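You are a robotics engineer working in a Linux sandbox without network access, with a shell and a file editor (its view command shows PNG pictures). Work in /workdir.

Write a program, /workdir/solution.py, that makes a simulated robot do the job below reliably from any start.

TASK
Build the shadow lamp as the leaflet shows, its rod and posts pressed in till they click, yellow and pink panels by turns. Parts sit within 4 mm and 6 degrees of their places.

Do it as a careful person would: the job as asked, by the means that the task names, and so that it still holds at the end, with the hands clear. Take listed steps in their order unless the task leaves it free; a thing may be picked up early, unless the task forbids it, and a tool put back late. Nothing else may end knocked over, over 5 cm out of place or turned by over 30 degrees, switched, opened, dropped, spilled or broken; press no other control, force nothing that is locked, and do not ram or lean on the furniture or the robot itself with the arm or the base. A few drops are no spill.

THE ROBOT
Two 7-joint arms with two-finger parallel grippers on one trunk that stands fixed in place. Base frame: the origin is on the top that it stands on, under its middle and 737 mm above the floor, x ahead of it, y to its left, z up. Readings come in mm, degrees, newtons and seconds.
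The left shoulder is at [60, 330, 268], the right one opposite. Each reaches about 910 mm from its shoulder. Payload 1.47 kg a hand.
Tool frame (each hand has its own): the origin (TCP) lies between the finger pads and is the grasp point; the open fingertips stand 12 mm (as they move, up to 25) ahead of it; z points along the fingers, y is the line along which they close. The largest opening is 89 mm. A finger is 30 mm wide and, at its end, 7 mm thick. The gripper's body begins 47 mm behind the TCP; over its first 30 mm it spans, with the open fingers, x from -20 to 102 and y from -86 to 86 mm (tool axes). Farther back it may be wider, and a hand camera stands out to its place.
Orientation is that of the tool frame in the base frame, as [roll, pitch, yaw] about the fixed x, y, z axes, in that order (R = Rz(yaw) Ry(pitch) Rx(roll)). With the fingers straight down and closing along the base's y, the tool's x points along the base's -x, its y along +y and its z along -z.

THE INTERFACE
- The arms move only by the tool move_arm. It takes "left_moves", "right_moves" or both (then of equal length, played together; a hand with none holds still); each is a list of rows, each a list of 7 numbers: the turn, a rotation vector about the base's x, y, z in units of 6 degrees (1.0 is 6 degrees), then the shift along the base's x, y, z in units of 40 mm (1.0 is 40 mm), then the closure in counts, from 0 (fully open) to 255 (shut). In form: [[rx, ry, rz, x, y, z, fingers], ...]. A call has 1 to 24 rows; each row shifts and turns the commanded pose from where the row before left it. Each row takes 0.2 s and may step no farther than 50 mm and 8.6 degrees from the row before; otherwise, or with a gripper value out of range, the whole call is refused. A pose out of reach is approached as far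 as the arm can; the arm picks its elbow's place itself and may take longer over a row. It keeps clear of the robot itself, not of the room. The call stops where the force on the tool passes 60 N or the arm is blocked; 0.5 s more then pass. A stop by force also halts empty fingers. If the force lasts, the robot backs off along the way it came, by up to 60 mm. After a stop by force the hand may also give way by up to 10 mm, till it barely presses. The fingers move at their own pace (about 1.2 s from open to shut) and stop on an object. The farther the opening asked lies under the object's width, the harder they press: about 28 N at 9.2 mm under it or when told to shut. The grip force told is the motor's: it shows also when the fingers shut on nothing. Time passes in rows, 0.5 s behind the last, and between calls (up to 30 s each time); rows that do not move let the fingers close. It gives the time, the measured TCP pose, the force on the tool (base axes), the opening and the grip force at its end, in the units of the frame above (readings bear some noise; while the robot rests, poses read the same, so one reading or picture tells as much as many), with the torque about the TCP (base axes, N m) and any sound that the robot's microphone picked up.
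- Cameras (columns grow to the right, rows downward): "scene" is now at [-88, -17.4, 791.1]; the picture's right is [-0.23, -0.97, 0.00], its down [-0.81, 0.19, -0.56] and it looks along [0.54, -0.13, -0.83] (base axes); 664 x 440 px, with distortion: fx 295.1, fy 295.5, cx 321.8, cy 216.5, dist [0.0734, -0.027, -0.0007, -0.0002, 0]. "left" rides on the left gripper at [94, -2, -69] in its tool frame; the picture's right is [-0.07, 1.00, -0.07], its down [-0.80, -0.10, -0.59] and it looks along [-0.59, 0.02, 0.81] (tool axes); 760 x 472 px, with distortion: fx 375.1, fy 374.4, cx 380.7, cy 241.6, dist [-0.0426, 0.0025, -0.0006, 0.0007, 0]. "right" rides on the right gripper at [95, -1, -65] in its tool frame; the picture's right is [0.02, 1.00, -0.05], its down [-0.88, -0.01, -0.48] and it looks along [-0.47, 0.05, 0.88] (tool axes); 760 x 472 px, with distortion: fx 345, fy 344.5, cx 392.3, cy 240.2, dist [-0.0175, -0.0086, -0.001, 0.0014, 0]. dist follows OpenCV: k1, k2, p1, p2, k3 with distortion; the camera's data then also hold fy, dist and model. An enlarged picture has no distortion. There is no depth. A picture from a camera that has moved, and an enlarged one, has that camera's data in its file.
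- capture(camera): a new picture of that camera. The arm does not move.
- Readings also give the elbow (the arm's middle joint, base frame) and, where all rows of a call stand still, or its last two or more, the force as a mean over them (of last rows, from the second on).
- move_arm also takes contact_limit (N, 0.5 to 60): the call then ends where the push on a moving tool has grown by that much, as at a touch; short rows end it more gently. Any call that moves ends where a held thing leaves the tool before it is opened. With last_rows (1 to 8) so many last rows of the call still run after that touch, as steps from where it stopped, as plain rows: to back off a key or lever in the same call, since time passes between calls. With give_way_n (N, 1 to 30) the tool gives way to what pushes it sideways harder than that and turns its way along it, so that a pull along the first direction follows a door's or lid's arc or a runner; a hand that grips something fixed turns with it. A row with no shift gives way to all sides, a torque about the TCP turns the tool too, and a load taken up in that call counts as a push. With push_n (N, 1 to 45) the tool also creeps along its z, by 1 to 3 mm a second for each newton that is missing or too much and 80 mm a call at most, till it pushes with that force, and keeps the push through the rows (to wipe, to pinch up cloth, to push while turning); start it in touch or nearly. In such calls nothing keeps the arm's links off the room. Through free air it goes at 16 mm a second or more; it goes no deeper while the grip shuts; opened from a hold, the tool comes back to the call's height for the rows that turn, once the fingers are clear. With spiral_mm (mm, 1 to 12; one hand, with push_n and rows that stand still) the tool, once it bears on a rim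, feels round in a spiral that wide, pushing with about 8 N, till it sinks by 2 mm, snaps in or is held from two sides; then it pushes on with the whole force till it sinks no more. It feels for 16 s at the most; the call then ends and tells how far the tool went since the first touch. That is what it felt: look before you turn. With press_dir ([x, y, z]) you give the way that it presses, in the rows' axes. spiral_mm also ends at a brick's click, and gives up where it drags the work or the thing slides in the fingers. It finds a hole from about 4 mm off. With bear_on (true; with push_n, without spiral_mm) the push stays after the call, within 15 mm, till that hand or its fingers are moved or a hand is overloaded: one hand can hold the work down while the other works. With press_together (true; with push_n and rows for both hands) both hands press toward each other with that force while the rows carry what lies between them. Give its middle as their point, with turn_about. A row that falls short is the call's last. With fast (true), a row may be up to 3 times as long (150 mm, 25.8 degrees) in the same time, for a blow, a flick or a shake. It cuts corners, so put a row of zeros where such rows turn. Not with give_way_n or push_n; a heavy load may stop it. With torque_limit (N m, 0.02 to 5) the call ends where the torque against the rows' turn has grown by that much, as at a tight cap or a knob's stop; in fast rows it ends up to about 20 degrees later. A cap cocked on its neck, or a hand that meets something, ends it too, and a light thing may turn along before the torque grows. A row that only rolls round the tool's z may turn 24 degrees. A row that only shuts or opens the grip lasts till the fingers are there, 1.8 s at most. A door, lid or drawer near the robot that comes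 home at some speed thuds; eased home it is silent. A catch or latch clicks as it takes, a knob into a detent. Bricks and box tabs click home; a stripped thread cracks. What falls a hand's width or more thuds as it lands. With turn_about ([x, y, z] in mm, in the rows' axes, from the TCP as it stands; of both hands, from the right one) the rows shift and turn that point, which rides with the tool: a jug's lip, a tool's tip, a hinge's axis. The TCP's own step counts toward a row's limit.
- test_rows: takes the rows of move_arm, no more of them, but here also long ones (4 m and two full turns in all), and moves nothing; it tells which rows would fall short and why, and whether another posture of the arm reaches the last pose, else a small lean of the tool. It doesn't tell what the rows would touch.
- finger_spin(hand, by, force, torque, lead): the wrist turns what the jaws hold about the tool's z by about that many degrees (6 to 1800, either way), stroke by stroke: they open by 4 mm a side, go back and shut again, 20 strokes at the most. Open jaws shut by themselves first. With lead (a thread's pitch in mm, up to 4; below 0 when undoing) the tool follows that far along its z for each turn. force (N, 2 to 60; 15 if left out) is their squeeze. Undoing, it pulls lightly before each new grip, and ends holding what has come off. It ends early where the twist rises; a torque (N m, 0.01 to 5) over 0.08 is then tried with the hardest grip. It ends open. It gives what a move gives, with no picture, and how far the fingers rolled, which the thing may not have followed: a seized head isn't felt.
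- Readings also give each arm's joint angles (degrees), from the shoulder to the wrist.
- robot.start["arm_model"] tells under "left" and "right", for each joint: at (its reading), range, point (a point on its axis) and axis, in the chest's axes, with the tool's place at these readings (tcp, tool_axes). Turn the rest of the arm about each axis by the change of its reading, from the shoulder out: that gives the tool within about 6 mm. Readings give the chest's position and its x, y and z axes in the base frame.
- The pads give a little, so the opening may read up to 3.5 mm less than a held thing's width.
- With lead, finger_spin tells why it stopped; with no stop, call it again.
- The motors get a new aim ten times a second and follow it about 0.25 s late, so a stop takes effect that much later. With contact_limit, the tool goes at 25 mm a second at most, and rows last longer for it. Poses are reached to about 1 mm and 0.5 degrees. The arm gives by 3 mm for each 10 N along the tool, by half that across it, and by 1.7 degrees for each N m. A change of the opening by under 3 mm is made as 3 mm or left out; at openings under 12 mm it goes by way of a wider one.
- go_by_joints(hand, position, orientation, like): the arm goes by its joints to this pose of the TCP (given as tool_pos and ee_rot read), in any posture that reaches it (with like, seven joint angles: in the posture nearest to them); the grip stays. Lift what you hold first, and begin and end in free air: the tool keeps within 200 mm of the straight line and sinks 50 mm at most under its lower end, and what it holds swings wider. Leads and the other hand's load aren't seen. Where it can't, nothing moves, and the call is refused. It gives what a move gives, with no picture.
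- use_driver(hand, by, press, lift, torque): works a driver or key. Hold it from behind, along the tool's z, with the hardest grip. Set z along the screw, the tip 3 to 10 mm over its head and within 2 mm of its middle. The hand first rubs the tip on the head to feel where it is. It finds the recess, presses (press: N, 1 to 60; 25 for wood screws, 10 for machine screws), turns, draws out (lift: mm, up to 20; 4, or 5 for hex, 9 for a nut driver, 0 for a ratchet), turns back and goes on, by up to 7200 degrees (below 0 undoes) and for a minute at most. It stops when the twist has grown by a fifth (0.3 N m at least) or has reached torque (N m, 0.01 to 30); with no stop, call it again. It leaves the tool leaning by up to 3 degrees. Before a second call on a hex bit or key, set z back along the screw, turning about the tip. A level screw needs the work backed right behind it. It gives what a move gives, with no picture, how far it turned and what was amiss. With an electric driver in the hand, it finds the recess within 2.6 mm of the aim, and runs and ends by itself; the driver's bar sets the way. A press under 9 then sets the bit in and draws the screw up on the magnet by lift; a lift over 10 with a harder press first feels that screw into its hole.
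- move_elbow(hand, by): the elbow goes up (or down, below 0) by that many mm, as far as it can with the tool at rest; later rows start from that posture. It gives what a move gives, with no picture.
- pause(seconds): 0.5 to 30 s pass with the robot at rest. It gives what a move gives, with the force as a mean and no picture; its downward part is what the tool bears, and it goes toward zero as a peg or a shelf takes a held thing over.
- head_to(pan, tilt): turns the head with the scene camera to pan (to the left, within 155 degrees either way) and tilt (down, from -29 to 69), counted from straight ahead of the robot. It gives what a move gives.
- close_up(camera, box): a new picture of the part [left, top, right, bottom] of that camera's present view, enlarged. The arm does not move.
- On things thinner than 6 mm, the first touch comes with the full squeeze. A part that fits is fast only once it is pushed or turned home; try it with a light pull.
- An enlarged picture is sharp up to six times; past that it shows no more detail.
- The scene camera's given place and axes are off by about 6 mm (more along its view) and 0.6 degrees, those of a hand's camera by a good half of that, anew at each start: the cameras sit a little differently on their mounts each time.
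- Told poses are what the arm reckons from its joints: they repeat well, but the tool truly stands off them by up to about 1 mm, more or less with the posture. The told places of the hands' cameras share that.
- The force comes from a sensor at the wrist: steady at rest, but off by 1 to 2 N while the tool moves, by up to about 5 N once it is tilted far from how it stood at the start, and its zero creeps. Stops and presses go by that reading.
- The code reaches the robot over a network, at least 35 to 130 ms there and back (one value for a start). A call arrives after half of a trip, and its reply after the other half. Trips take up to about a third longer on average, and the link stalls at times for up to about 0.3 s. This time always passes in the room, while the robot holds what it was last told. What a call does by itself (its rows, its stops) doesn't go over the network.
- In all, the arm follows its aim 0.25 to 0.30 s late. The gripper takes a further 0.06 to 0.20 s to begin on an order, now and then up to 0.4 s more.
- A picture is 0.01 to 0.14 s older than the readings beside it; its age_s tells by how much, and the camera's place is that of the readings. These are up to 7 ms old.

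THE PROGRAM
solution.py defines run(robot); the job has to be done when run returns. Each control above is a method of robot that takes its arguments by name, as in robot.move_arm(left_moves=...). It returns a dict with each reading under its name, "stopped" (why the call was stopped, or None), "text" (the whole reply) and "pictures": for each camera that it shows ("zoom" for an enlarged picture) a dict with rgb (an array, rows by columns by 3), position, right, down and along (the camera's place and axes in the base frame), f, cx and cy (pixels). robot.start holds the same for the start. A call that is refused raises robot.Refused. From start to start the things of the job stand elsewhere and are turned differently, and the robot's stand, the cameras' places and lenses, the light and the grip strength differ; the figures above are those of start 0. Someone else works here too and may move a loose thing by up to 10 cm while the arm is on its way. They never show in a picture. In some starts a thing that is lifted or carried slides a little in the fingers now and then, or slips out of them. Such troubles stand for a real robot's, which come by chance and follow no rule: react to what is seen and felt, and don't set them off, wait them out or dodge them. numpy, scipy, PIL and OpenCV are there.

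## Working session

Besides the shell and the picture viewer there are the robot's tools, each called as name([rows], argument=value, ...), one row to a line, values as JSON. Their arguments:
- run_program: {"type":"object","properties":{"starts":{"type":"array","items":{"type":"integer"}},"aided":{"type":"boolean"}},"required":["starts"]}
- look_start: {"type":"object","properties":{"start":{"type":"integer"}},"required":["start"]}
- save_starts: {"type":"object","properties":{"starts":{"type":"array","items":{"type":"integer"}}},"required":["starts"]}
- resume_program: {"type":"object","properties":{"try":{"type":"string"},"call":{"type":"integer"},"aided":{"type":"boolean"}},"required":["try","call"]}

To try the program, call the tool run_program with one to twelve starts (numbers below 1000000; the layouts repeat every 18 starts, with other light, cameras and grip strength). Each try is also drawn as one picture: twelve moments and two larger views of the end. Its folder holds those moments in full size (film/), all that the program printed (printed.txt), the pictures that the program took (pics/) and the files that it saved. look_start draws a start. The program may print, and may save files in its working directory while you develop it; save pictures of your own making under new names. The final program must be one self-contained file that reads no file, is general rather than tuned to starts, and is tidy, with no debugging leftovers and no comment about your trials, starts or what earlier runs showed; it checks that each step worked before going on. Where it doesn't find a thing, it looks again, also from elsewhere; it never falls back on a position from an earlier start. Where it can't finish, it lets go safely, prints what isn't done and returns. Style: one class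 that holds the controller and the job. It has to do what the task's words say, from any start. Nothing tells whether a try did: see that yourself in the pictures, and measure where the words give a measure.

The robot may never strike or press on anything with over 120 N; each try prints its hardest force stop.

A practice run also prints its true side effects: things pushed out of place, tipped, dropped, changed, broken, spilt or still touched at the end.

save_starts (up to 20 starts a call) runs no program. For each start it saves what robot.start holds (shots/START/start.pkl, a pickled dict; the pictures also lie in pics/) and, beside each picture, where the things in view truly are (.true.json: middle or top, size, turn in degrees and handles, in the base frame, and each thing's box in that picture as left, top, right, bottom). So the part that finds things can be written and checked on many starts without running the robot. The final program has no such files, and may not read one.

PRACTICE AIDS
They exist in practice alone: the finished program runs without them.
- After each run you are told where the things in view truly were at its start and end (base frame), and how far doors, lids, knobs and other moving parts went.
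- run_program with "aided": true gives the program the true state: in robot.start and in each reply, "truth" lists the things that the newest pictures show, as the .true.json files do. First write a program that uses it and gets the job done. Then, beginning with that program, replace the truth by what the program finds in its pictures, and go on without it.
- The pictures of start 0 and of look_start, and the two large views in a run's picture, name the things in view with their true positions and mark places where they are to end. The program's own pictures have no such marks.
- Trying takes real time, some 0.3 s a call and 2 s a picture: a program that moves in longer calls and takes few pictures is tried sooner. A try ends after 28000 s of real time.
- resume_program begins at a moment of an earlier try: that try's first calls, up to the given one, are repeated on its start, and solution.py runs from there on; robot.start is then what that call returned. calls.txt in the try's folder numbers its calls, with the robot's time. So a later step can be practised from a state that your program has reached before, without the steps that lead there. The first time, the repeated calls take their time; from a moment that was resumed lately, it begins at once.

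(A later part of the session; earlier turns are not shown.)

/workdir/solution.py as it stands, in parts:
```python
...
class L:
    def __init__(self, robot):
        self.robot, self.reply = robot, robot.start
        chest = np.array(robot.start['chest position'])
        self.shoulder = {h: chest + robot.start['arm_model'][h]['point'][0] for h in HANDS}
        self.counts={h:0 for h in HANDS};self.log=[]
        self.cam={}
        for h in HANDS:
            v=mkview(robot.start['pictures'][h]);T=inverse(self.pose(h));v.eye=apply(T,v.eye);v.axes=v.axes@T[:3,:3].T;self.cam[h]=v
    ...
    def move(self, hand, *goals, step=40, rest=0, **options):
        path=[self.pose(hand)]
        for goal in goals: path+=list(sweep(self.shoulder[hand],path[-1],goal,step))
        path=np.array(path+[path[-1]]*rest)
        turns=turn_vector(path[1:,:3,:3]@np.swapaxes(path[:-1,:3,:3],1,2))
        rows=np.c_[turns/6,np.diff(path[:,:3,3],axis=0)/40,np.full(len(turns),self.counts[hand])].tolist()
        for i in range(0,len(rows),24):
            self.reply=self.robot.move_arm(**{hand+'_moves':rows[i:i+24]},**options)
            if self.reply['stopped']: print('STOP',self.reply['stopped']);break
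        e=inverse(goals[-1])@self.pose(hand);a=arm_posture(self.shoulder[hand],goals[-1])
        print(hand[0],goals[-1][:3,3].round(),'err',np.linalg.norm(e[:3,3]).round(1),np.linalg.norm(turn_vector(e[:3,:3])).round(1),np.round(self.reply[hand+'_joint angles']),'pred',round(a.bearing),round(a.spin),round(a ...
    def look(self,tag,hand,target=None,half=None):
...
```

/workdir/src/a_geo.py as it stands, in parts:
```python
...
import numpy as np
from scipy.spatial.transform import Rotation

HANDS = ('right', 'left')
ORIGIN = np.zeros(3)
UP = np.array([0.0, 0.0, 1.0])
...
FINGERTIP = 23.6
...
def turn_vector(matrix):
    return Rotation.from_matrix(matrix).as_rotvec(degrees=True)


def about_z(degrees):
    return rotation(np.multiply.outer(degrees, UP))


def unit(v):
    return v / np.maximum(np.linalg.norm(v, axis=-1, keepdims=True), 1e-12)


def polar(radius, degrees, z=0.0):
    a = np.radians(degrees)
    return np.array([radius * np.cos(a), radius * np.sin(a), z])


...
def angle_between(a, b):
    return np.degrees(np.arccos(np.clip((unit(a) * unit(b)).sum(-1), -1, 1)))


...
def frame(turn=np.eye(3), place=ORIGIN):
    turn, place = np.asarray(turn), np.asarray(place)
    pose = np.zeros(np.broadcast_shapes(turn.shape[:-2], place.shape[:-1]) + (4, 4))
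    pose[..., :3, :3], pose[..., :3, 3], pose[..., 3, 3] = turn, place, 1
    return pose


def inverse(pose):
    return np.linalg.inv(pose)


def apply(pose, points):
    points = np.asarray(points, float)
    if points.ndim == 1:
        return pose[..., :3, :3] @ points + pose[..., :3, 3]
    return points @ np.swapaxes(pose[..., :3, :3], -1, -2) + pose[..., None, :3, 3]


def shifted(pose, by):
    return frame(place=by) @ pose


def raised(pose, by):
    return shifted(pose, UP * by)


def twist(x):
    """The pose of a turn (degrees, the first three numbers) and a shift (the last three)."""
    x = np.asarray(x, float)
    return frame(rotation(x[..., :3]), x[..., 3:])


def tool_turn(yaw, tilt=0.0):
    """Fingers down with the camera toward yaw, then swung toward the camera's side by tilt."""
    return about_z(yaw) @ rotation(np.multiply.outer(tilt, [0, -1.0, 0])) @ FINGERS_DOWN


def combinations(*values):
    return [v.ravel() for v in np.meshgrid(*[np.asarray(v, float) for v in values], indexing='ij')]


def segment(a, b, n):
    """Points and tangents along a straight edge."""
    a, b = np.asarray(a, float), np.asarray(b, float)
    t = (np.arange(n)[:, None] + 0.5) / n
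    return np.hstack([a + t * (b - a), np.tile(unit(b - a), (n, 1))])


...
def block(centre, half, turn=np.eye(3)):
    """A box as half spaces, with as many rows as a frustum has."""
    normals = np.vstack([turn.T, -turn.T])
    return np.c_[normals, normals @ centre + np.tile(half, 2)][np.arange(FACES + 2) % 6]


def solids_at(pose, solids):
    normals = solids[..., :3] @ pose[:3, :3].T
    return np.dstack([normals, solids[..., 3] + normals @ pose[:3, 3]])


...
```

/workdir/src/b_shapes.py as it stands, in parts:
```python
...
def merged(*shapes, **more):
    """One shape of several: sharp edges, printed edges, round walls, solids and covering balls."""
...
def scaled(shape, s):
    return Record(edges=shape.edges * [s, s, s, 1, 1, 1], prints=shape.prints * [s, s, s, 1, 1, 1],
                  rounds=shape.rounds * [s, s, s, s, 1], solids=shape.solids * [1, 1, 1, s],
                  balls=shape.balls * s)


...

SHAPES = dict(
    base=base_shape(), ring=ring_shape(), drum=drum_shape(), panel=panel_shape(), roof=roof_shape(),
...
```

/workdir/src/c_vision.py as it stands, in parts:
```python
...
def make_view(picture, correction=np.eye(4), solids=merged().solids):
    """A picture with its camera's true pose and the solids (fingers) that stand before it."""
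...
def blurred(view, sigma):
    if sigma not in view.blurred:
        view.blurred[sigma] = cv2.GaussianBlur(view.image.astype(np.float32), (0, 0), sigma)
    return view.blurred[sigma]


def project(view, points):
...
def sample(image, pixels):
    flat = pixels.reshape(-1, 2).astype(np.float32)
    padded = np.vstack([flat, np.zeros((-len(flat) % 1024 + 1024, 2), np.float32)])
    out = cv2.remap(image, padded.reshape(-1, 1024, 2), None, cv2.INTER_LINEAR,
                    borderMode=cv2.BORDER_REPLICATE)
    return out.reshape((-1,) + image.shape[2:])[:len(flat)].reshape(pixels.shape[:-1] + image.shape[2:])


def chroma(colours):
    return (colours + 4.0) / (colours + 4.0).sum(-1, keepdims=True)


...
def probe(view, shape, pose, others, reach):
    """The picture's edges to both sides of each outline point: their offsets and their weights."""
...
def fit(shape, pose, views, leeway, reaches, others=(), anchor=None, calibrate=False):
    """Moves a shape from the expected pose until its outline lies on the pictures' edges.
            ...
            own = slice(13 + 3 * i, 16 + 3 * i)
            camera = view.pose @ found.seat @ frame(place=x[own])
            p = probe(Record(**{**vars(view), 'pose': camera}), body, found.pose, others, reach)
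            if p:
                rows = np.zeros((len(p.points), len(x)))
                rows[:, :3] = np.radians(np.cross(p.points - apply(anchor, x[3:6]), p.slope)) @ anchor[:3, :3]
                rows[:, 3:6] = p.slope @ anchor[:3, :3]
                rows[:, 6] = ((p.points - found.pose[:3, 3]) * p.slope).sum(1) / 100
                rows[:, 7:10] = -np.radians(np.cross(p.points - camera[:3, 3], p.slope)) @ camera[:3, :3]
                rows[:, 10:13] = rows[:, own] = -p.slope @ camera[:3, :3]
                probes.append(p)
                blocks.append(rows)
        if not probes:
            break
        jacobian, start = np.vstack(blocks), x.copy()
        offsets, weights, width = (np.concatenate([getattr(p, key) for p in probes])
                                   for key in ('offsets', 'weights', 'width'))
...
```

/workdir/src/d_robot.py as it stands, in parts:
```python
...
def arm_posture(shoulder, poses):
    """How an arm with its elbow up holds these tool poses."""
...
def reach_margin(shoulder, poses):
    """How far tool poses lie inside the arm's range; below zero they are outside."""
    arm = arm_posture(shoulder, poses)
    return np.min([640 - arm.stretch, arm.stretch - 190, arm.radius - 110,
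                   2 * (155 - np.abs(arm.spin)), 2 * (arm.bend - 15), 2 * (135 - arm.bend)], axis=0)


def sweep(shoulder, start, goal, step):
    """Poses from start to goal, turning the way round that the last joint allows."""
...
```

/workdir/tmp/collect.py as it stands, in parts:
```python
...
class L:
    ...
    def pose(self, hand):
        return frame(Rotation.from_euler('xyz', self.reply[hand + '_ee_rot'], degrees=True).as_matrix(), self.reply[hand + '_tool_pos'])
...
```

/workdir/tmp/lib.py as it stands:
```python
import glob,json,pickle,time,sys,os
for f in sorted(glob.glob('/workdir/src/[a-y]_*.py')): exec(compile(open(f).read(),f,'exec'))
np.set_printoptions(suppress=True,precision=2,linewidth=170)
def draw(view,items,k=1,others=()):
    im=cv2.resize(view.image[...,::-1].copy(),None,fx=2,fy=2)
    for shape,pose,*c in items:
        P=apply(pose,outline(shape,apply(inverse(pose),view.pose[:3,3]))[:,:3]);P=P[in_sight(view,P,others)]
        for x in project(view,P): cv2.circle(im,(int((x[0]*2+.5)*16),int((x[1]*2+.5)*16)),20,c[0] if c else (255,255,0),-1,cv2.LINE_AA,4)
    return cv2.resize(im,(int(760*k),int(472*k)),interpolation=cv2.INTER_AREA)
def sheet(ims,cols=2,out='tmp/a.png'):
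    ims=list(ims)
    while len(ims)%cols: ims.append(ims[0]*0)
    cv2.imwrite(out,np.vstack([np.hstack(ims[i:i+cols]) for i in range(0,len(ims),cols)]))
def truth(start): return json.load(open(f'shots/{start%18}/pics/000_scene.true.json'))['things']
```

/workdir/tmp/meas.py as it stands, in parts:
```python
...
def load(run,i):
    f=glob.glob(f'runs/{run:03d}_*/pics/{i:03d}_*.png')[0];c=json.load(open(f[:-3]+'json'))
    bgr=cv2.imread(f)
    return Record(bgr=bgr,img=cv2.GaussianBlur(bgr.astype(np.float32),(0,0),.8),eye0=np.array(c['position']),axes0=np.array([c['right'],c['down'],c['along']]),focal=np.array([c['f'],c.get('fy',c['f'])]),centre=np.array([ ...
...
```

View /workdir/tmp/a.png

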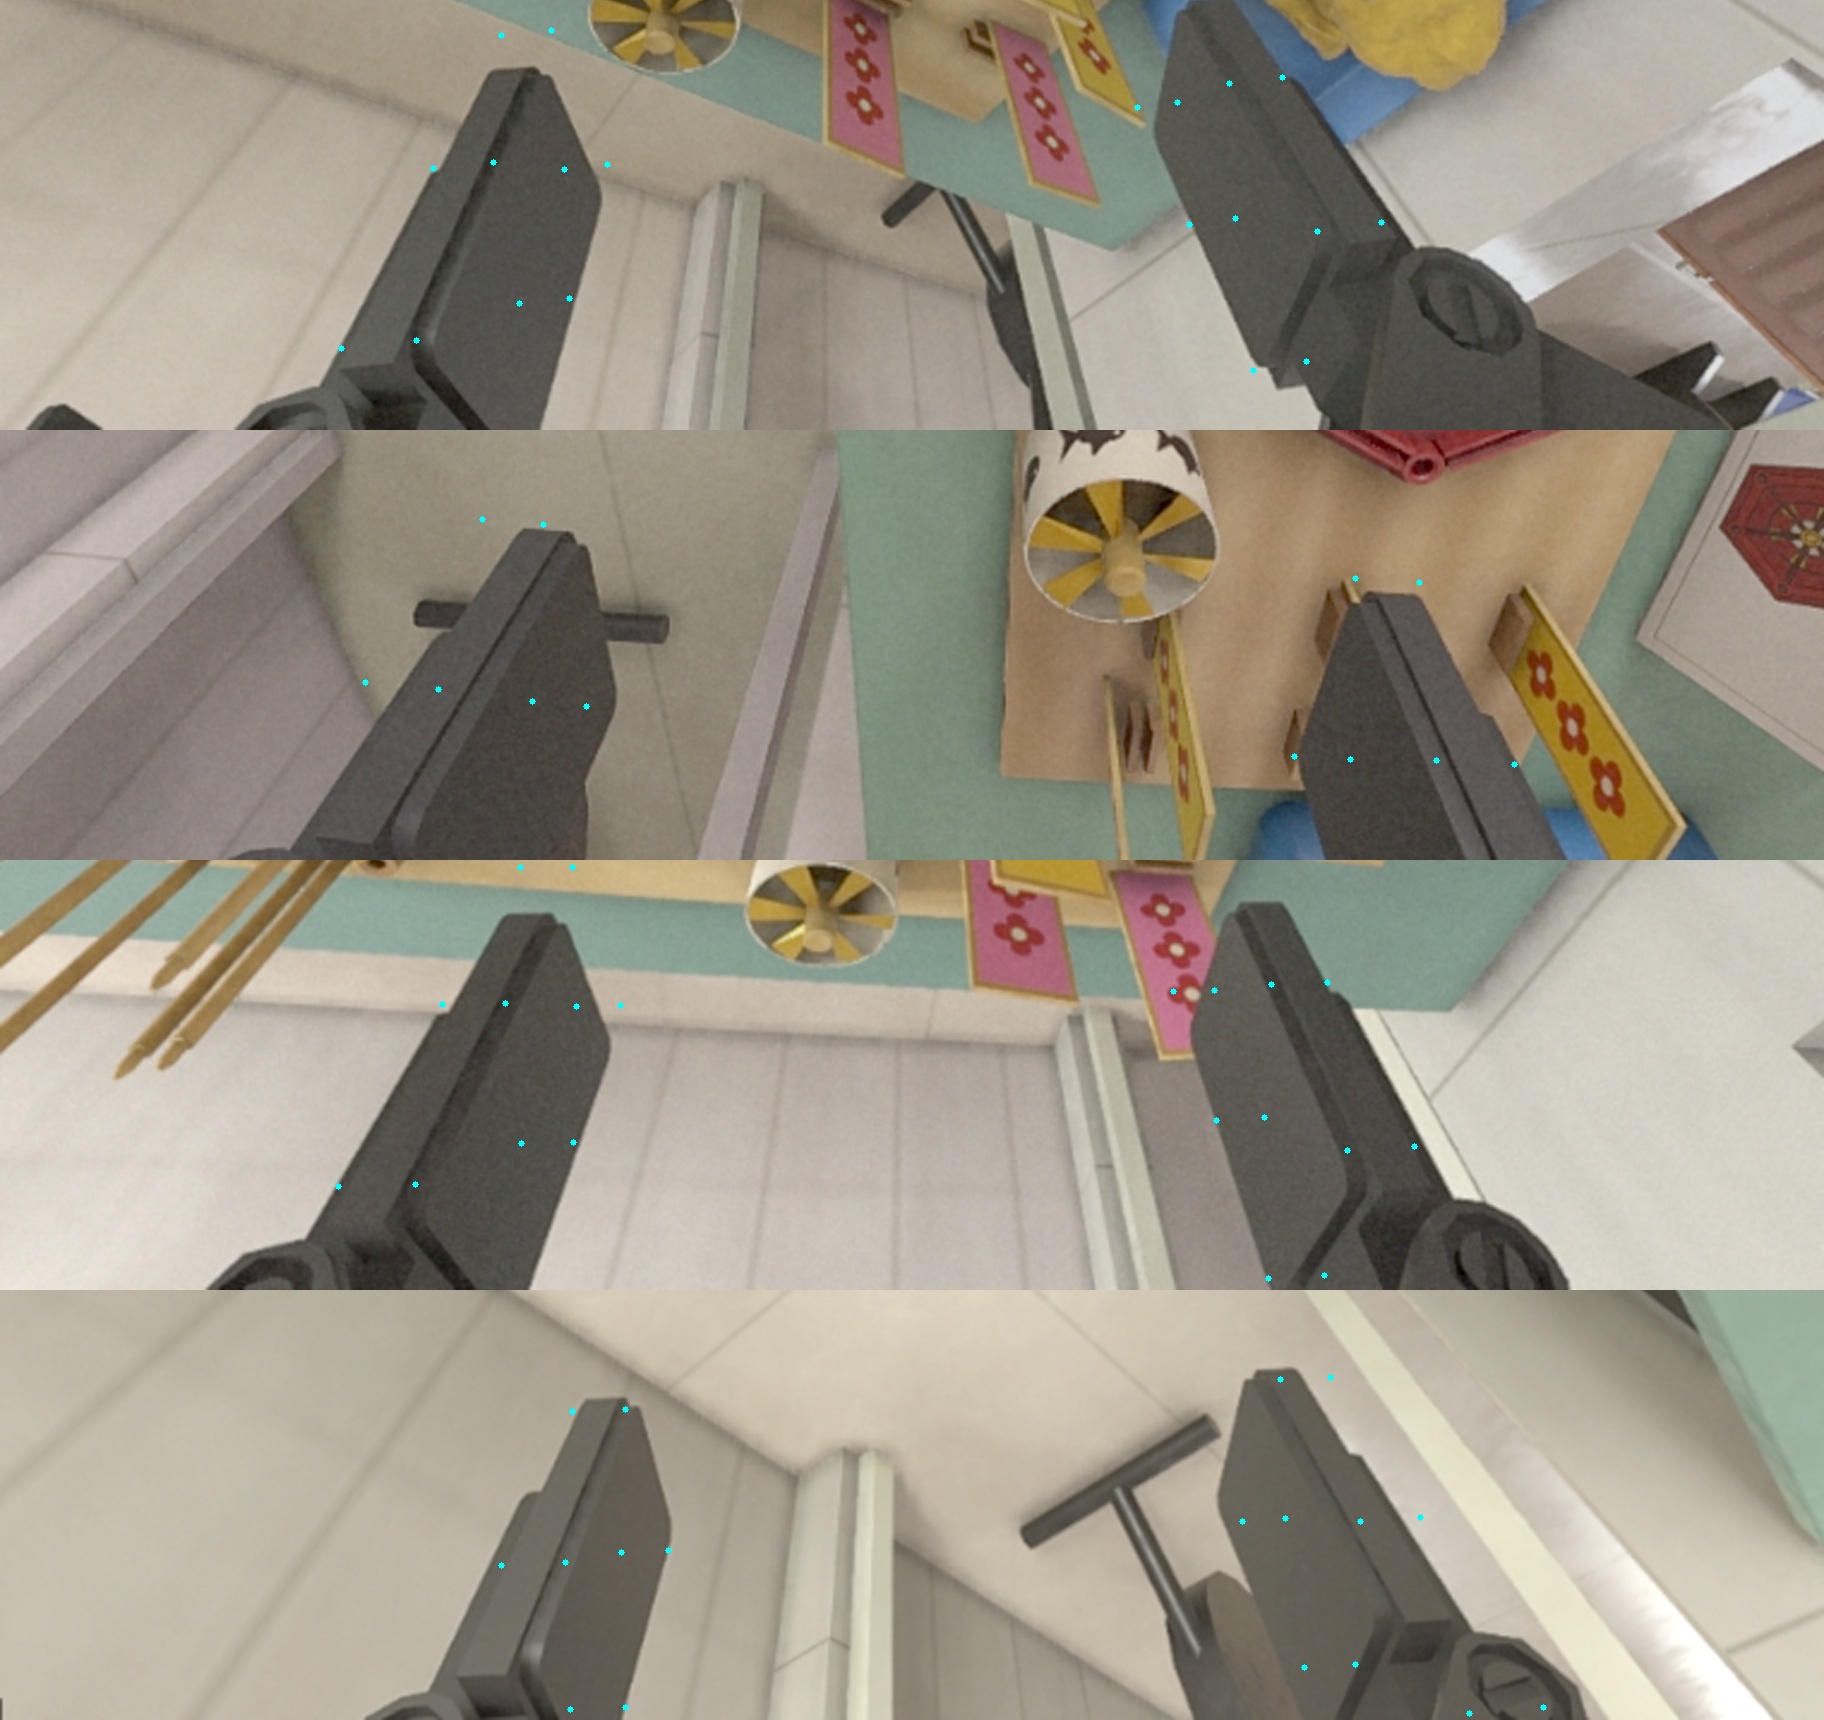

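```bash
cd /workdir && cat > tmp/t4.py <<'EOF'
exec(open('tmp/lib.py').read())
V=[]
for st in range(36):
    s=pickle.load(open(f'shots/{st}/start.pkl','rb'))
    for h in HANDS:
        v=make_view(s['pictures'][h]);T=frame(Rotation.from_euler('xyz',s[h+'_ee_rot'],degrees=True).as_matrix(),s[h+'_tool_pos']);v.pose=inverse(T)@v.pose;v.w=s[h+'_grip_width']/2;v.name=(st,h);V.append(v)
def model(q,w):
    a,z1,z2,t,dw=q;w=w+dw
    return merged(edges=np.vstack([segment(np.multiply(p,[1,sd,1]),np.multiply(r,[1,sd,1]),n) for sd in (-1,1) for p,r,n in (([-a,w,-20],[-a,w,8],14),([-11,w,z1],[11,w,z1],14),([15,w+3,z2],[15,w+6,z2],8),([15,w+t,-8],[15,w+t,8],12))]))
q=np.array([14.7,11.5,11,7,0]);P=[np.eye(4)]*len(V)
for it in range(5):
    H=np.eye(5)*1e-3;g=np.zeros(5);X=[];S=[]
    for i,v in enumerate(V):
        m=model(q,v.w)
        r=max([fit(m,frame(place=d),[v],[.4,.4,.4,5,5,6],[4,3,2,1.5,1,.7,.5,.3,.2],anchor=v.pose) for d in ([0,0,0],[4,0,4],[-4,0,-4],[0,5,0],[0,-5,0])],key=lambda r:r.support)
        P[i]=r.pose;seat=inverse(v.pose)@inverse(r.pose)@v.pose;x=np.r_[turn_vector(seat[:3,:3]),seat[:3,3]];X.append(x);S.append(r.support)
        v2=Record(**{**vars(v),'pose':v.pose@seat});p=probe(v2,m,np.eye(4),(),.2)
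        if len(p.points)!=len(m.edges) or r.support<.7: continue
        vt=p.weights*np.exp(-.5*(p.offsets/.5)**2)+1e-12;d=(vt*p.offsets).sum(1)/vt.sum(1);w=vt.sum(1)/(vt.sum(1)+.1)/.2**2
        R=v2.pose[:3,:3];J=np.c_[np.array([((model(q+e,v.w).edges-m.edges)[:,:3]*p.slope).sum(1) for e in np.eye(5)]).T,-np.radians(np.cross(p.points-v2.pose[:3,3],p.slope))@R,-p.slope@R]
        pr=np.r_[[0]*5,np.array([.25]*3+[2.5,2.5,4])**-2.];A=J.T@(J*w[:,None])+np.diag(pr);b=J.T@(w*d)-pr*np.r_[[0]*5,x]
        K=A[:5,5:]@np.linalg.inv(A[5:,5:]);H+=A[:5,:5]-K@A[5:,:5];g+=b[:5]-K@b[5:]
    X=np.array(X);print(q,'mean',X.mean(0),'sd',X.std(0),np.sort(S)[:6]);q=q+np.linalg.solve(H,g)
print(np.sqrt(np.diag(np.linalg.inv(H))))
for v,x in zip(V,X):
    if v.name[0] in (0,3,4): print(v.name,x)
print(abs(X).max(0))
sheet([draw(V[i],[(model(q,44.4),P[i])]) for i in np.argsort(S)[:4]])
EOF
python tmp/t4.py
```

```text
[14.7 11.5 11.   7.   0. ] mean [-0.3  -0.03  0.03  0.33 -1.21 -0.47] sd [0.17 0.17 0.21 2.39 2.36 4.41] [0.54 0.65 0.67 0.67 0.68 0.7 ]
[15.11 11.73 10.6   6.86 -0.64] mean [ 0.07 -0.01  0.02  0.25  0.06  1.12] sd [0.13 0.17 0.2  2.36 2.31 4.33] [0.69 0.69 0.7  0.7  0.73 0.73]
[15.34 12.1  10.88  6.86 -0.45] mean [ 0.12 -0.02  0.02  0.25 -0.08  0.98] sd [0.14 0.18 0.2  2.35 2.32 4.35] [0.69 0.69 0.69 0.7  0.72 0.72]
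[15.39 12.16 10.91  6.85 -0.43] mean [ 0.13 -0.02  0.02  0.25 -0.1   0.98] sd [0.14 0.18 0.2  2.35 2.33 4.35] [0.67 0.68 0.69 0.7  0.72 0.73]
[15.43 12.2  10.92  6.84 -0.41] mean [ 0.13 -0.02  0.02  0.25 -0.1   0.98] sd [0.14 0.18 0.2  2.35 2.32 4.35] [0.68 0.68 0.69 0.71 0.72 0.72]
[0.3  0.64 0.61 0.11 0.31]
(0, 'right') [ 0.03 -0.24  0.3  -0.65  6.49  5.53]
(0, 'left') [ 0.49  0.25  0.12  0.35 -2.06  4.42]
(3, 'right') [ 0.21 -0.15 -0.17 -0.65  0.16 -2.73]
(3, 'left') [ 0.16 -0.19 -0.02 -1.13  1.38 -6.73]
(4, 'right') [ 0.04 -0.04  0.25  2.86 -0.31 -3.27]
(4, 'left') [-0.06 -0.01 -0.01 -1.16 -1.69  2.67]
[ 0.49  0.45  0.47  8.06  6.49 12.6 ]
```

View /workdir/tmp/a.png

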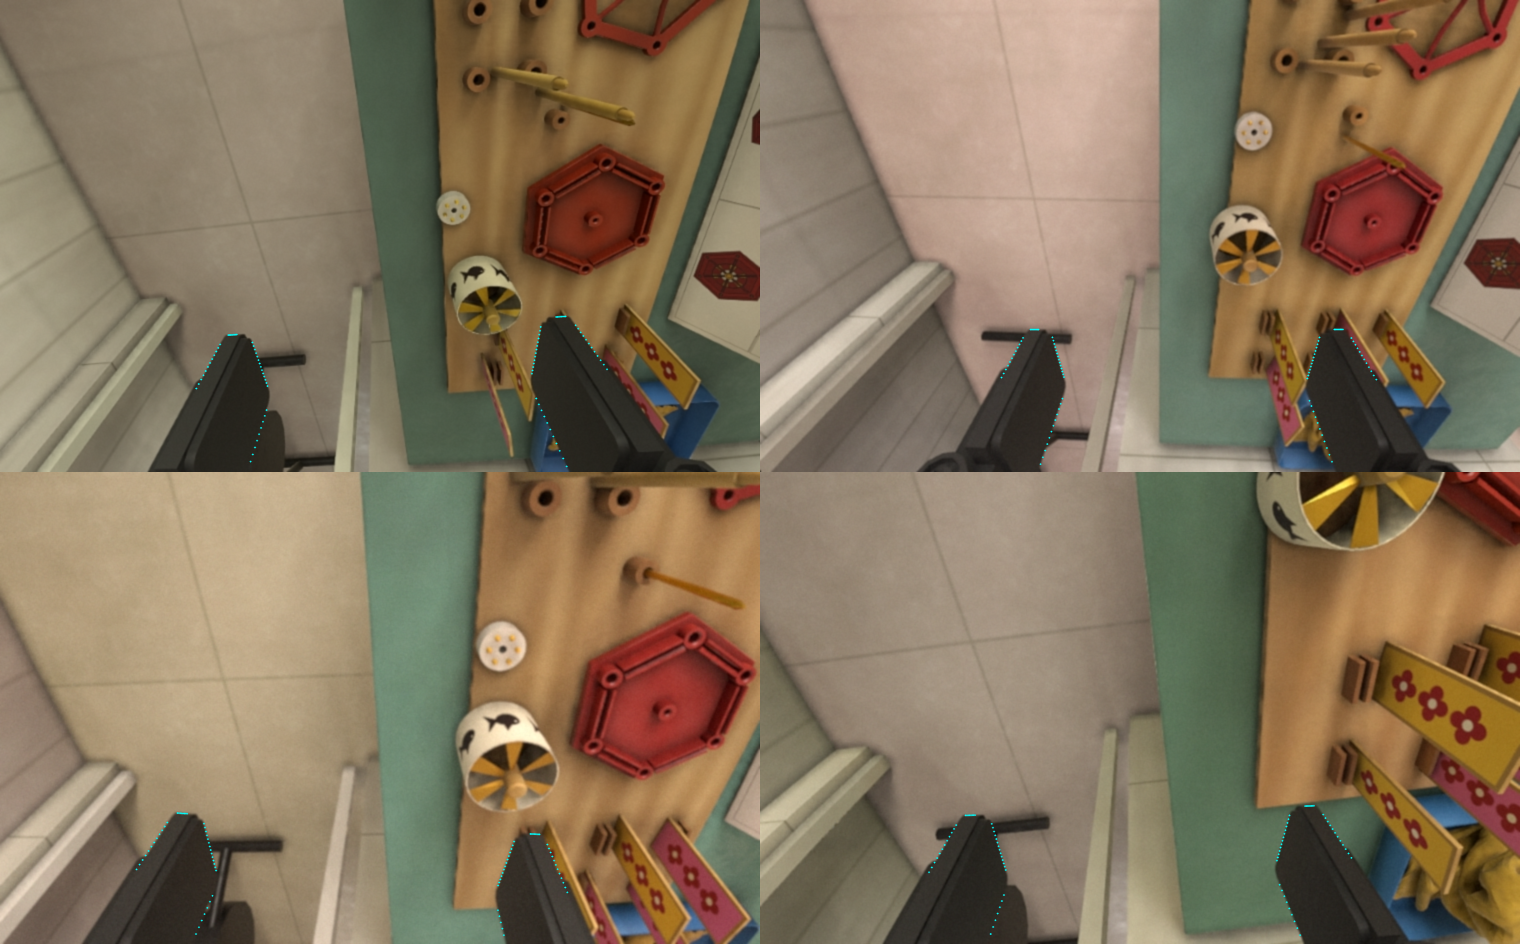

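```bash
cd /workdir && sed -i 's/\[-a,w,-20\]/[-a,w,-8]/; s/^q=np.array(\[14.7,11.5,11,7,0\])/q=np.array([15.2,12,11,6.9,.1])/; s/H=np.eye(5)\*1e-3/H=np.diag([1e-3]*4+[1e6])/; s/range(5):$/range(3):/' tmp/t4.py && python tmp/t4.py
```

```text
[15.2 12.  11.   6.9  0.1] mean [ 0.01 -0.03  0.03  0.29 -0.66 -0.35] sd [0.11 0.17 0.2  2.41 2.36 4.4 ] [0.65 0.68 0.68 0.69 0.71 0.72]
[15.78 11.94 10.61  6.86  0.1 ] mean [ 0.08 -0.01  0.02  0.23 -0.28 -0.37] sd [0.13 0.18 0.2  2.36 2.34 4.39] [0.67 0.69 0.69 0.7  0.72 0.73]
[15.79 11.97 10.65  6.89  0.1 ] mean [ 0.08 -0.01  0.02  0.24 -0.3  -0.37] sd [0.13 0.18 0.2  2.36 2.35 4.39] [0.67 0.69 0.69 0.7  0.72 0.73]
[0.12 0.44 0.44 0.09 0.  ]
(0, 'right') [-0.02 -0.23  0.3  -0.62  6.24  4.25]
(0, 'left') [ 0.26  0.22  0.13  0.44 -2.54  3.13]
(3, 'right') [ 0.2  -0.2  -0.13 -0.58 -0.02 -4.12]
(3, 'left') [ 0.18 -0.17 -0.04 -1.3   1.32 -8.21]
(4, 'right') [ 0.11 -0.01  0.24  2.96 -0.31 -4.76]
(4, 'left') [ 0.    0.02 -0.02 -1.22 -1.79  1.22]
[ 0.35  0.4   0.48  7.88  6.24 11.54]
```

```bash
cd /workdir && ls src && cat src/d_robot.py | tail -30 && grep -n "calibrate\|seat" src/c_vision.py
```

```text
a_geo.py
b_shapes.py
c_vision.py
d_robot.py
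        angle = abs(turn) + np.linalg.norm(swings[1] - swings[0])
        n = int(max(np.linalg.norm(shift) / step, angle / 8.2)) + 1
        t = np.arange(1, n + 1)[:, None] / n
        turns = rotation(swings[0] + t * (swings[1] - swings[0])) @ tool_turn(yaws[0] + t[:, 0] * turn)
        poses = frame(turns, start[:3, 3] + t * shift)
        spins = arm_posture(shoulder, np.vstack([start[None], poses])).spin
        if abs(short) < 20 or np.abs(np.diff(spins)).max() < 180:
            break
    return poses


def hand_boxes(opening, camera):
    """The hand as boxes in its tool frame, fingers first: rows of middle and half size."""
    w = opening / 2
    finger = [(15, w, w + 7, -19, FINGERTIP), (9.5, w + 7, w + 14, -19, 13), (10, w, w + 21, -19, -3),
              (15, w, w + 33, -36, -19), (15, w, 55 + 0.85 * w, -50, -36)]
    spans = [(-x, x, *sorted([side * y0, side * y1]), z0, z1)
             for x, y0, y1, z0, z1 in finger for side in (-1, 1)]
    x, y, z = camera
    spans += [(-24, 24, -55 - 0.7 * w, 55 + 0.7 * w, -77, -47), (-31, 31, -52, 52, -120, -77),
              (-38, 38, -52, 52, -160, -120), (-57, 0, -30, 30, -124, -87), (-50, 50, -50, 50, -340, -160),
              (x - 18, x + 20, y - 16, y + 16, z - 42, z + 5), (0, x, -16, 16, -130, z - 5)]
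    spans = np.reshape(spans, (-1, 3, 2))
    return np.hstack([spans.mean(2), np.diff(spans)[..., 0] / 2])


def finger_solids(tool, opening):
    return solids_at(tool, np.array([block(b[:3], b[3:]) for b in hand_boxes(opening, ORIGIN)[:8]]))


103:def fit(shape, pose, views, leeway, reaches, others=(), anchor=None, calibrate=False):
107:    larger it may be. With calibrate, the camera's seat on the hand is found as well.
110:    seat = [0.5, 0.5, 0.5, 5, 5, 6] if calibrate else [1e-4] * 6
112:    prior = np.r_[(list(leeway) + [1e-4])[:7], seat, slack] ** -2.0
114:    found = Record(pose=pose, support=0.0, count=0, size=1.0, seat=np.eye(4), strain=0.0)
119:            camera = view.pose @ found.seat @ frame(place=x[own])
144:                       seat=twist(x[7:13]), support=trust.sum() / (len(trust) + 4), count=len(trust),
```

```bash
cd /workdir && python - <<'EOF'
s=open('src/c_vision.py').read()
s=s.replace("anchor=None, calibrate=False):","anchor=None, pivot=None):")
s=s.replace("With calibrate, the camera's seat on the hand is found as well.","With a pivot (in the camera's frame), the camera's turn about it is found too.")
s=s.replace("""    seat = [0.5, 0.5, 0.5, 5, 5, 6] if calibrate else [1e-4] * 6
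    slack = [0.4 if len(views) > 1 else 1e-4] * (3 * len(views))
""","""    seat = [1e-4] * 6 if pivot is None else [0.25, 0.25, 0.2, 0.15, 0.15, 0.3]
    hinge = frame(place=ORIGIN if pivot is None else pivot)
    apart = np.ptp([view.pose[:3, 3] for view in views], axis=0).max() > 30
    slack = [0.5 if apart else 1e-4] * (3 * len(views))
""")
s=s.replace("np.cross(p.points - camera[:3, 3], p.slope)) @ camera[:3, :3]","np.cross(p.points - (camera @ hinge)[:3, 3], p.slope)) @ camera[:3, :3]")
s=s.replace("seat=twist(x[7:13]), support=trust.sum() / (len(trust) + 4), count=len(trust),\n                       strain","seat=hinge @ twist(x[7:13]) @ inverse(hinge), count=len(trust),\n                       support=trust.sum() / (len(trust) + 4), strain")
s+='''def find_board(view):
    """Where the red base and the wooden board under it roughly are, from the head's picture."""
    cell = 4
    x, y = np.meshgrid(np.arange(0, 1100, cell), np.arange(-700, 700, cell))
    grid = np.dstack([x, y, 0.0 * x + 20])
    hue = chroma(sample(blurred(view, 0.8), project(view, grid)))
    r = np.hypot(*np.mgrid[-30:31, -30:31]) * cell
    disc, band = r < 70, (r > 100) & (r < 120)
    red = cv2.filter2D(np.clip(hue[..., 0] - hue[..., 1], 0.1, 0.35), -1, disc / disc.sum() - band / band.sum())
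    row, column = np.unravel_index(red.argmax(), red.shape)
    base = grid[row, column] * [1, 1, 0]
    wood = np.median(hue[np.abs(np.linalg.norm(grid - base, axis=2) - 114) < 12], axis=0)
    wooden = np.float32(np.exp(-0.5 * ((hue - wood) ** 2).sum(2) / 0.04 ** 2))
    boards = []
    for angle in range(0, 180, 2):
        warp = cv2.getRotationMatrix2D((float(column), float(row)), angle, 1)
        warp[:, 2] += [150 - column, 150 - row]
        cover = cv2.blur(cv2.warpAffine(wooden, warp, (300, 300)), tuple(2 * BOARD // cell))[120:180, 120:180]
        j, i = np.unravel_index(cover.argmax(), cover.shape)
        boards.append((cover.max(), frame(about_z(angle), base) @ frame(place=np.array([i - 30, j - 30, 0]) * cell)))
    return base, max(boards, key=lambda b: b[0])[1]


def best(fits):
    return max(fits, key=lambda found: found.support)


'''
open('src/c_vision.py','w').write(s)
s=open('src/b_shapes.py').read()
s=s.replace("SHAPES = dict(",'''def fingers_shape(opening):
    """The outline of the wide open fingers, as their own hand's camera sees it."""
    w = opening / 2 + 0.1
    lines = [([-15.7, w, -8], [-15.7, w, 8]), ([-11, w, 11.8], [11, w, 11.8]),
             ([15, w + 3, 10.5], [15, w + 6, 10.5]), ([15, w + 6.9, -8], [15, w + 6.9, 8])]
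    edges = np.vstack([segment(a, b, 12) for a, b in lines])
    return merged(edges=[edges, edges * [1, -1, 1, 1, -1, 1]])


BOARD = np.array([340, 156])
SHAPES = dict(''')
open('src/b_shapes.py','w').write(s)
s=open('src/d_robot.py').read()
i=s.index("def hand_boxes")
s=s[:i]+'''def within_reach(shoulder, poses):
    """The poses, each drawn toward the shoulder or pushed from it as far as the arm needs."""
    poses = np.array(poses)
    for _ in range(80):
        arm = arm_posture(shoulder, poses)
        way = 1.0 * ((arm.stretch < 200) | (arm.radius < 115)) - (arm.stretch > 641)
        if not way.any():
            break
        poses[..., :3, 3] += 3 * way[..., None] * about_z(arm.bearing)[..., 0]
    return poses


def hand_boxes(opening):
    """The hand as boxes in its tool frame, fingers first: rows of middle and half size."""
    w, back = opening / 2, np.interp(opening, [45, 58, 75, 89], [0, 1.9, 6, 11.6])
    finger = [(15, w, w + 7, -19, FINGERTIP), (9.5, w + 7, w + 14, -19, 13), (10, w, w + 21, -19, -3),
              (15, w, w + 33, -36, -19), (15, w, 55 + 0.85 * w, -50, -36)]
    spans = [(-x, x, *sorted([side * y0, side * y1]), z0 - back, z1 - back)
             for x, y0, y1, z0, z1 in finger for side in (-1, 1)]
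    spans += [(-24, 24, -55 - 0.7 * w, 55 + 0.7 * w, -77, -47), (-33, 33, -55, 55, -120, -77),
              (-40, 40, -55, 55, -160, -120), (-60, 0, -32, 32, -128, -83), (-55, 55, -55, 55, -340, -160),
              (66, 116, -23, 23, -112, -57), (0, 90, -20, 20, -130, -66)]
    spans = np.reshape(spans, (-1, 3, 2))
    return np.hstack([spans.mean(2), np.diff(spans)[..., 0] / 2])


def finger_solids(tool, opening):
    return solids_at(tool, np.array([block(b[:3], b[3:]) for b in hand_boxes(opening)[:8]]))


def hand_gap(poses, opening, balls):
    """The least distance, up to 40 mm, between the hand at each pose and the balls."""
    local = np.float32(apply(inverse(poses), balls[:, :3]))
    radii = np.broadcast_to(np.float32(balls[:, 3]), local.shape[:2])
    near = (np.abs(local - np.float32([28, 0, -158])) < np.float32([128, 135, 222]) + radii[..., None]).all(2)
    gaps = np.full(near.shape, 40, np.float32)
    points, least = local[near], np.inf
    for box in np.float32(hand_boxes(opening)):
        least = np.minimum(least, ((np.abs(points - box[:3]) - box[3:]).clip(0) ** 2).sum(1))
    gaps[near] = np.sqrt(least) - radii[near]
    return gaps.min(1, initial=40)


def load_gap(poses, load, balls):
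    """The least distance, up to 40 mm, between balls that ride at each pose and the fixed balls."""
    distances, nearest = cKDTree(balls[:, :3]).query(apply(poses, load[:, :3]))
    return (distances - balls[nearest, 3] - load[:, 3]).min(1).clip(None, 40)


def balls_at(pose, balls):
    return np.c_[apply(pose, balls[:, :3]), balls[:, 3]]


def ball_chain(a, b, radius, n):
    return np.c_[segment(a, b, n)[:, :3], np.full(n, radius)]


'''
open('src/d_robot.py','w').write(s)
s=open('src/a_geo.py').read()
s=s.replace("from scipy.spatial.transform","from scipy.spatial import cKDTree\nfrom scipy.spatial.transform")
s=s.replace("def twist(x):",'''def at_least(pose, height):
    return raised(pose, max(0.0, height - pose[2, 3]))


def twist(x):''')
open('src/a_geo.py','w').write(s)
EOF
cat > src/m_control.py <<'EOF'
# ---------------------------------------------------------------- the controller and the job

HIGH = 350
COARSE_TO_FINE = [8, 6, 4, 3, 2, 1.4, 1, 0.7, 0.5, 0.4]


class LampBuilder:
    def __init__(self, robot):
        self.robot, self.reply = robot, robot.start
        chest = np.array(robot.start['chest position'])
        self.shoulder = {hand: chest + robot.start['arm_model'][hand]['point'][0] for hand in HANDS}
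        self.closure = {hand: 0 for hand in HANDS}
        self.correction = {hand: np.eye(4) for hand in HANDS}
        self.camera = {hand: make_view(robot.start['pictures'][hand]) for hand in HANDS}
        for hand, camera in self.camera.items():
            camera.pose = inverse(self.pose(hand)) @ camera.pose
        self.fixtures = np.vstack([ball_chain(s * [1, 1, 0], s + UP * 40, 72, 16) for s in self.shoulder.values()]
                                  + [ball_chain(ORIGIN, UP * 800, 65, 30)])
        self.leaflet = np.zeros((0, 4))
        self.loose, self.built, self.holders = [], [], []
        self.base = self.board = self.shapes = self.size = self.busy = None
        self.clicked = False

    # ------------------------------------------------------------ moving

    def pose(self, hand):
        turn = Rotation.from_euler('xyz', self.reply[hand + '_ee_rot'], degrees=True)
        return frame(turn.as_matrix(), self.reply[hand + '_tool_pos'])

    def force(self, hand):
        return np.array(self.reply[hand + '_force'])

    def width(self, hand):
        return self.reply[hand + '_grip_width']

    def require(self, condition, trouble):
        if not condition:
            raise RuntimeError(trouble)

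    def send(self, hand, steps, **limits):
        """Plays steps (turn in degrees, shift in mm); False if something stopped them."""
        rows = [[*map(float, np.divide(step, [6, 6, 6, 40, 40, 40])), self.closure[hand]] for step in steps]
        for i in range(0, len(rows), 24):
            self.reply = self.robot.move_arm(**{hand + '_moves': rows[i:i + 24]}, **limits)
            self.clicked |= any(sound in str(self.reply.get('heard')) for sound in ('snap', 'click'))
            if self.reply['stopped']:
                return False
        return True

    def move(self, hand, *goals, step=46, rest=0, **limits):
        path = [self.pose(hand)]
        for goal in goals:
            path += list(sweep(self.shoulder[hand], path[-1], goal, step))
        path = np.array(path + path[-1:] * rest)
        turns = turn_vector(path[1:, :3, :3] @ np.swapaxes(path[:-1, :3, :3], 1, 2))
        return self.send(hand, np.c_[turns, np.diff(path[:, :3, 3], axis=0)], **limits)

    def grip(self, hand, opening):
        self.closure[hand] = int(np.clip(round((89.6 - opening) / 0.351), 0, 255))
        self.send(hand, np.zeros((2, 6)))

    def is_at(self, hand, goal, tolerance=4):
        error = inverse(goal) @ self.pose(hand)
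        return max(np.linalg.norm(error[:3, 3]), 2 * np.linalg.norm(turn_vector(error[:3, :3]))) < tolerance

    def swing_to(self, hand, goal):
        """Goes by the joints to a pose high above the work, ending with the elbow up."""
        arm, side = arm_posture(self.shoulder[hand], goal), 1 if hand == 'right' else -1
        lean = np.interp(arm.stretch, [250, 640], [-60, 30])
        like = [side * arm.bearing, lean, 0, 90 - lean, 0, arm.bend + 15, -side * arm.spin]
        angles = Rotation.from_matrix(goal[:3, :3]).as_euler('xyz', degrees=True)
        try:
            self.reply = self.robot.go_by_joints(hand=hand, position=goal[:3, 3].tolist(),
                                                 orientation=angles.tolist(), like=list(map(float, like)))
        except self.robot.Refused:
            self.move(hand, *self.leg(hand, self.pose(hand), goal))

    def leg(self, hand, start, goal):
        return within_reach(self.shoulder[hand], sweep(self.shoulder[hand], start, goal, 36))

    def obstacles(self, skip=None):
        things = [p for p in self.loose + self.built + self.holders + [self.base] if p and p is not skip]
        return np.vstack([self.fixtures, self.leaflet] + [balls_at(p.pose, p.shape.balls) for p in things])

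    def route(self, hand, goal, load):
        """Poses that lead up, across at the lowest clear height, and down to the goal."""
        start, balls = self.pose(hand), self.obstacles()
        for height in np.arange(min(HIGH, max(start[2, 3], goal[2, 3])), HIGH + 70, 15):
            a, b = at_least(start, height), at_least(goal, height)
            across = within_reach(self.shoulder[hand], [a, *sweep(self.shoulder[hand], a, b, 12)])
            if ((load is None or load_gap(across, load, balls).min() > 22)
                    and hand_gap(across, self.width(hand), balls).min() > 14):
                break
        legs = [self.leg(hand, p, q) for p, q in ((start, a), (a, b), (b, goal)) if not np.allclose(p, q)]
        return [pose for leg in legs for pose in (*leg, leg[-1], leg[-1])][:-2] + [goal]

    def travel(self, hand, goal, load=None):
        if self.busy not in (None, hand):
            self.park(self.busy)
        self.busy, start = hand, self.pose(hand)
        spin = np.ptp(arm_posture(self.shoulder[hand], np.array([start, goal])).spin)
        if load is None and (spin > 50 or abs(self.reply[hand + '_joint angles'][2]) > 35):
            self.move(hand, *self.leg(hand, start, at_least(start, HIGH)))
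            self.swing_to(hand, within_reach(self.shoulder[hand], at_least(goal, HIGH)))
        self.require(self.move(hand, *self.route(hand, goal, load)), 'the arm was stopped on its way')
        if not self.is_at(hand, goal):
            self.move(hand, goal, rest=1)
        self.require(self.is_at(hand, goal), 'the arm fell short')

    def park(self, hand):
        outward = 25 if hand == 'left' else -25
        self.move(hand, *self.leg(hand, self.pose(hand), at_least(self.pose(hand), HIGH + 20)))
        self.swing_to(hand, frame(tool_turn(outward), self.shoulder[hand] * [1, 1, 0] + polar(270, outward, 400)))
        self.busy = None

    # ------------------------------------------------------------ looking

    def look(self, hand, points=None, margin=12):
        """A picture from the hand, enlarged to what surrounds the points if there are any."""
        tool, camera = self.pose(hand), self.camera[hand]
        if points is None:
            picture = self.robot.capture(camera=hand)['pictures'][hand]
        else:
            around = np.reshape(points, (-1, 1, 3)) + margin * np.vstack([np.eye(3), -np.eye(3)])
            size = np.array(camera.image.shape[1::-1])
            pixels = project(camera, apply(inverse(tool), around.reshape(-1, 3))).clip(0, size)
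            half = size / 2 * np.clip((np.ptp(pixels, axis=0) / size).max(), 0.2, 0.9)
            middle = np.clip((pixels.min(0) + pixels.max(0)) / 2, half, size - half)
            box = [int(v) for v in (*(middle - half), *(middle + half))]
            picture = self.robot.close_up(camera=hand, box=box)['pictures']['zoom']
        return make_view(picture, self.correction[hand], finger_solids(tool, self.width(hand)))

    def go_and_see(self, hand, target, earlier, distance=400):
        """Takes a picture of the target from another side than the earlier views did."""
        eye, shoulder = self.camera[hand].pose[:3, 3], self.shoulder[hand]
        turns = tool_turn(*combinations(range(0, 360, 15), range(-15, 50, 10)))
        poses = frame(turns, target - turns @ (eye + distance * unit(np.array([-0.35, 0, 1]))))
        poses = poses[(reach_margin(shoulder, poses) > 15) & (poses[:, 2, 3] > 315)]
        self.require(len(poses), 'there is no place to look from')
        sights = apply(poses, eye) - target
        novelty = np.min([angle_between(sights, view.pose[:3, 3] - target) for view in earlier]
                         + [np.full(len(poses), 40)], axis=0)
        merit = (novelty - 0.6 * np.abs(angle_between(sights, UP) - 22)
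                 - 0.03 * np.abs(arm_posture(shoulder, poses).spin) + hand_gap(poses, 89, self.fixtures))
        self.travel(hand, poses[merit.argmax()])
        return self.look(hand)

    def nearer_hand(self, target):
        return min(HANDS, key=lambda hand: abs(np.linalg.norm((target - self.shoulder[hand])[:2]) - 440))

    def correct_camera(self, hand, by, views):
        self.correction[hand] = self.correction[hand] @ by
        for view in views + [self.camera[hand]]:
            view.pose = view.pose @ by

    def calibrate(self, hand, target):
        """Finds how the camera truly sits, by its own fingers and by the base seen from four sides."""
        camera, views, close = self.camera[hand], [], []
        for _ in range(4):
            views.append(self.go_and_see(hand, target + UP * 30, views))
            close.append(self.look(hand, target + UP * 20, 130))
        fingers = best(fit(fingers_shape(self.width(hand)), frame(place=guess),
                           [Record(**{**vars(view), 'pose': camera.pose, 'solids': camera.solids}) for view in views],
                           [0.2, 0.2, 0.2, 5, 5, 6], COARSE_TO_FINE[2:] + [0.25], anchor=camera.pose)
                       for guess in (ORIGIN, [4, 0, 4], [-4, 0, -4], [0, 5, 0], [0, -5, 0]))
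        self.require(fingers.support > 0.5, 'the camera does not see its fingers')
        self.correct_camera(hand, inverse(fingers.pose @ camera.pose) @ camera.pose, views + close)
        base = best(fit(SHAPES['base'], frame(about_z(15 * i), target), [view], [0.01, 0.01, 10, 15, 15, 15],
                        [12] + COARSE_TO_FINE[:7]) for view in close[:2] for i in range(4))
        base = fit(SHAPES['base'], base.pose, close, [0.003, 0.003, 5, 15, 15, 15, 4], COARSE_TO_FINE,
                   pivot=apply(inverse(camera.pose), UP * 8))
        self.require(base.support > 0.55, 'the base was not found')
        self.correct_camera(hand, base.seat, views)
        return base, views

    def find_workplace(self):
        """Finds the board, the base and the kit's size; gives the views that were taken for it."""
        middle, self.board = find_board(make_view(self.robot.capture(camera='scene')['pictures']['scene']))
        nearer = self.nearer_hand(middle)
        bases, views = zip(*[self.calibrate(hand, middle) for hand in sorted(HANDS, key=nearer.__eq__)])
        self.size = np.mean([base.size for base in bases])
        self.shapes = {kind: scaled(shape, self.size) for kind, shape in SHAPES.items()}
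        self.base = Record(kind='base', shape=self.shapes['base'], pose=bases[-1].pose)
        self.board = shifted(self.board, np.mean([base.pose[:3, 3] for base in bases], axis=0) - middle)
        return views[0] + views[1]

    def views_of(self, target, count=4):
        views = []
        for _ in range(count):
            views.append(self.go_and_see(self.nearer_hand(target), target, views))
        return views

EOF
cat > tmp/dev_collect.py <<'EOF'
import pickle,time
_fit=fit
class Dev(LampBuilder):
    def calibrate(self,hand,target):
        b,v=super().calibrate(hand,target);c=self.correction[hand];self.info[hand]=(b,c)
        return b,v
    def swing_to(self,hand,goal):
        super().swing_to(hand,goal);self.log.append(('swing',hand,np.round(self.reply[hand+'_joint angles']).tolist(),self.reply['stopped']))
    def travel(self,hand,goal,load=None):
        try: super().travel(hand,goal,load)
        finally: self.log.append(('travel',hand,np.round(self.reply[hand+'_joint angles']).tolist(),self.reply['stopped']))
    def run(self):
        self.info={};self.log=[];t0=time.time()
        for h in HANDS: self.park(h)
        V=self.find_workplace()
        for z in sorted((apply(self.board,[x,0,70]) for x in (-230,230)),key=lambda z:self.nearer_hand(z)!=self.busy): V+=self.views_of(z)
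        for v in V: v.blurred={}
        pickle.dump(dict(V=V,info=self.info,base=self.base.pose,board=self.board,size=self.size,log=self.log,camera={h:c.pose for h,c in self.camera.items()}),open('log.pkl','wb'))
        print('real',round(time.time()-t0),self.reply['time_s'],self.robot.close_up(camera='left',box=[300,30,500,430])['pictures']['zoom']['rgb'].shape)
def run(robot):
    d=Dev(robot)
    try: d.run()
    except Exception:
        print(d.log[-4:]);raise
EOF
cat src/[a-y]_*.py tmp/dev_collect.py > solution.py && python -c "import solution" && echo ok
```

```text
ok
```

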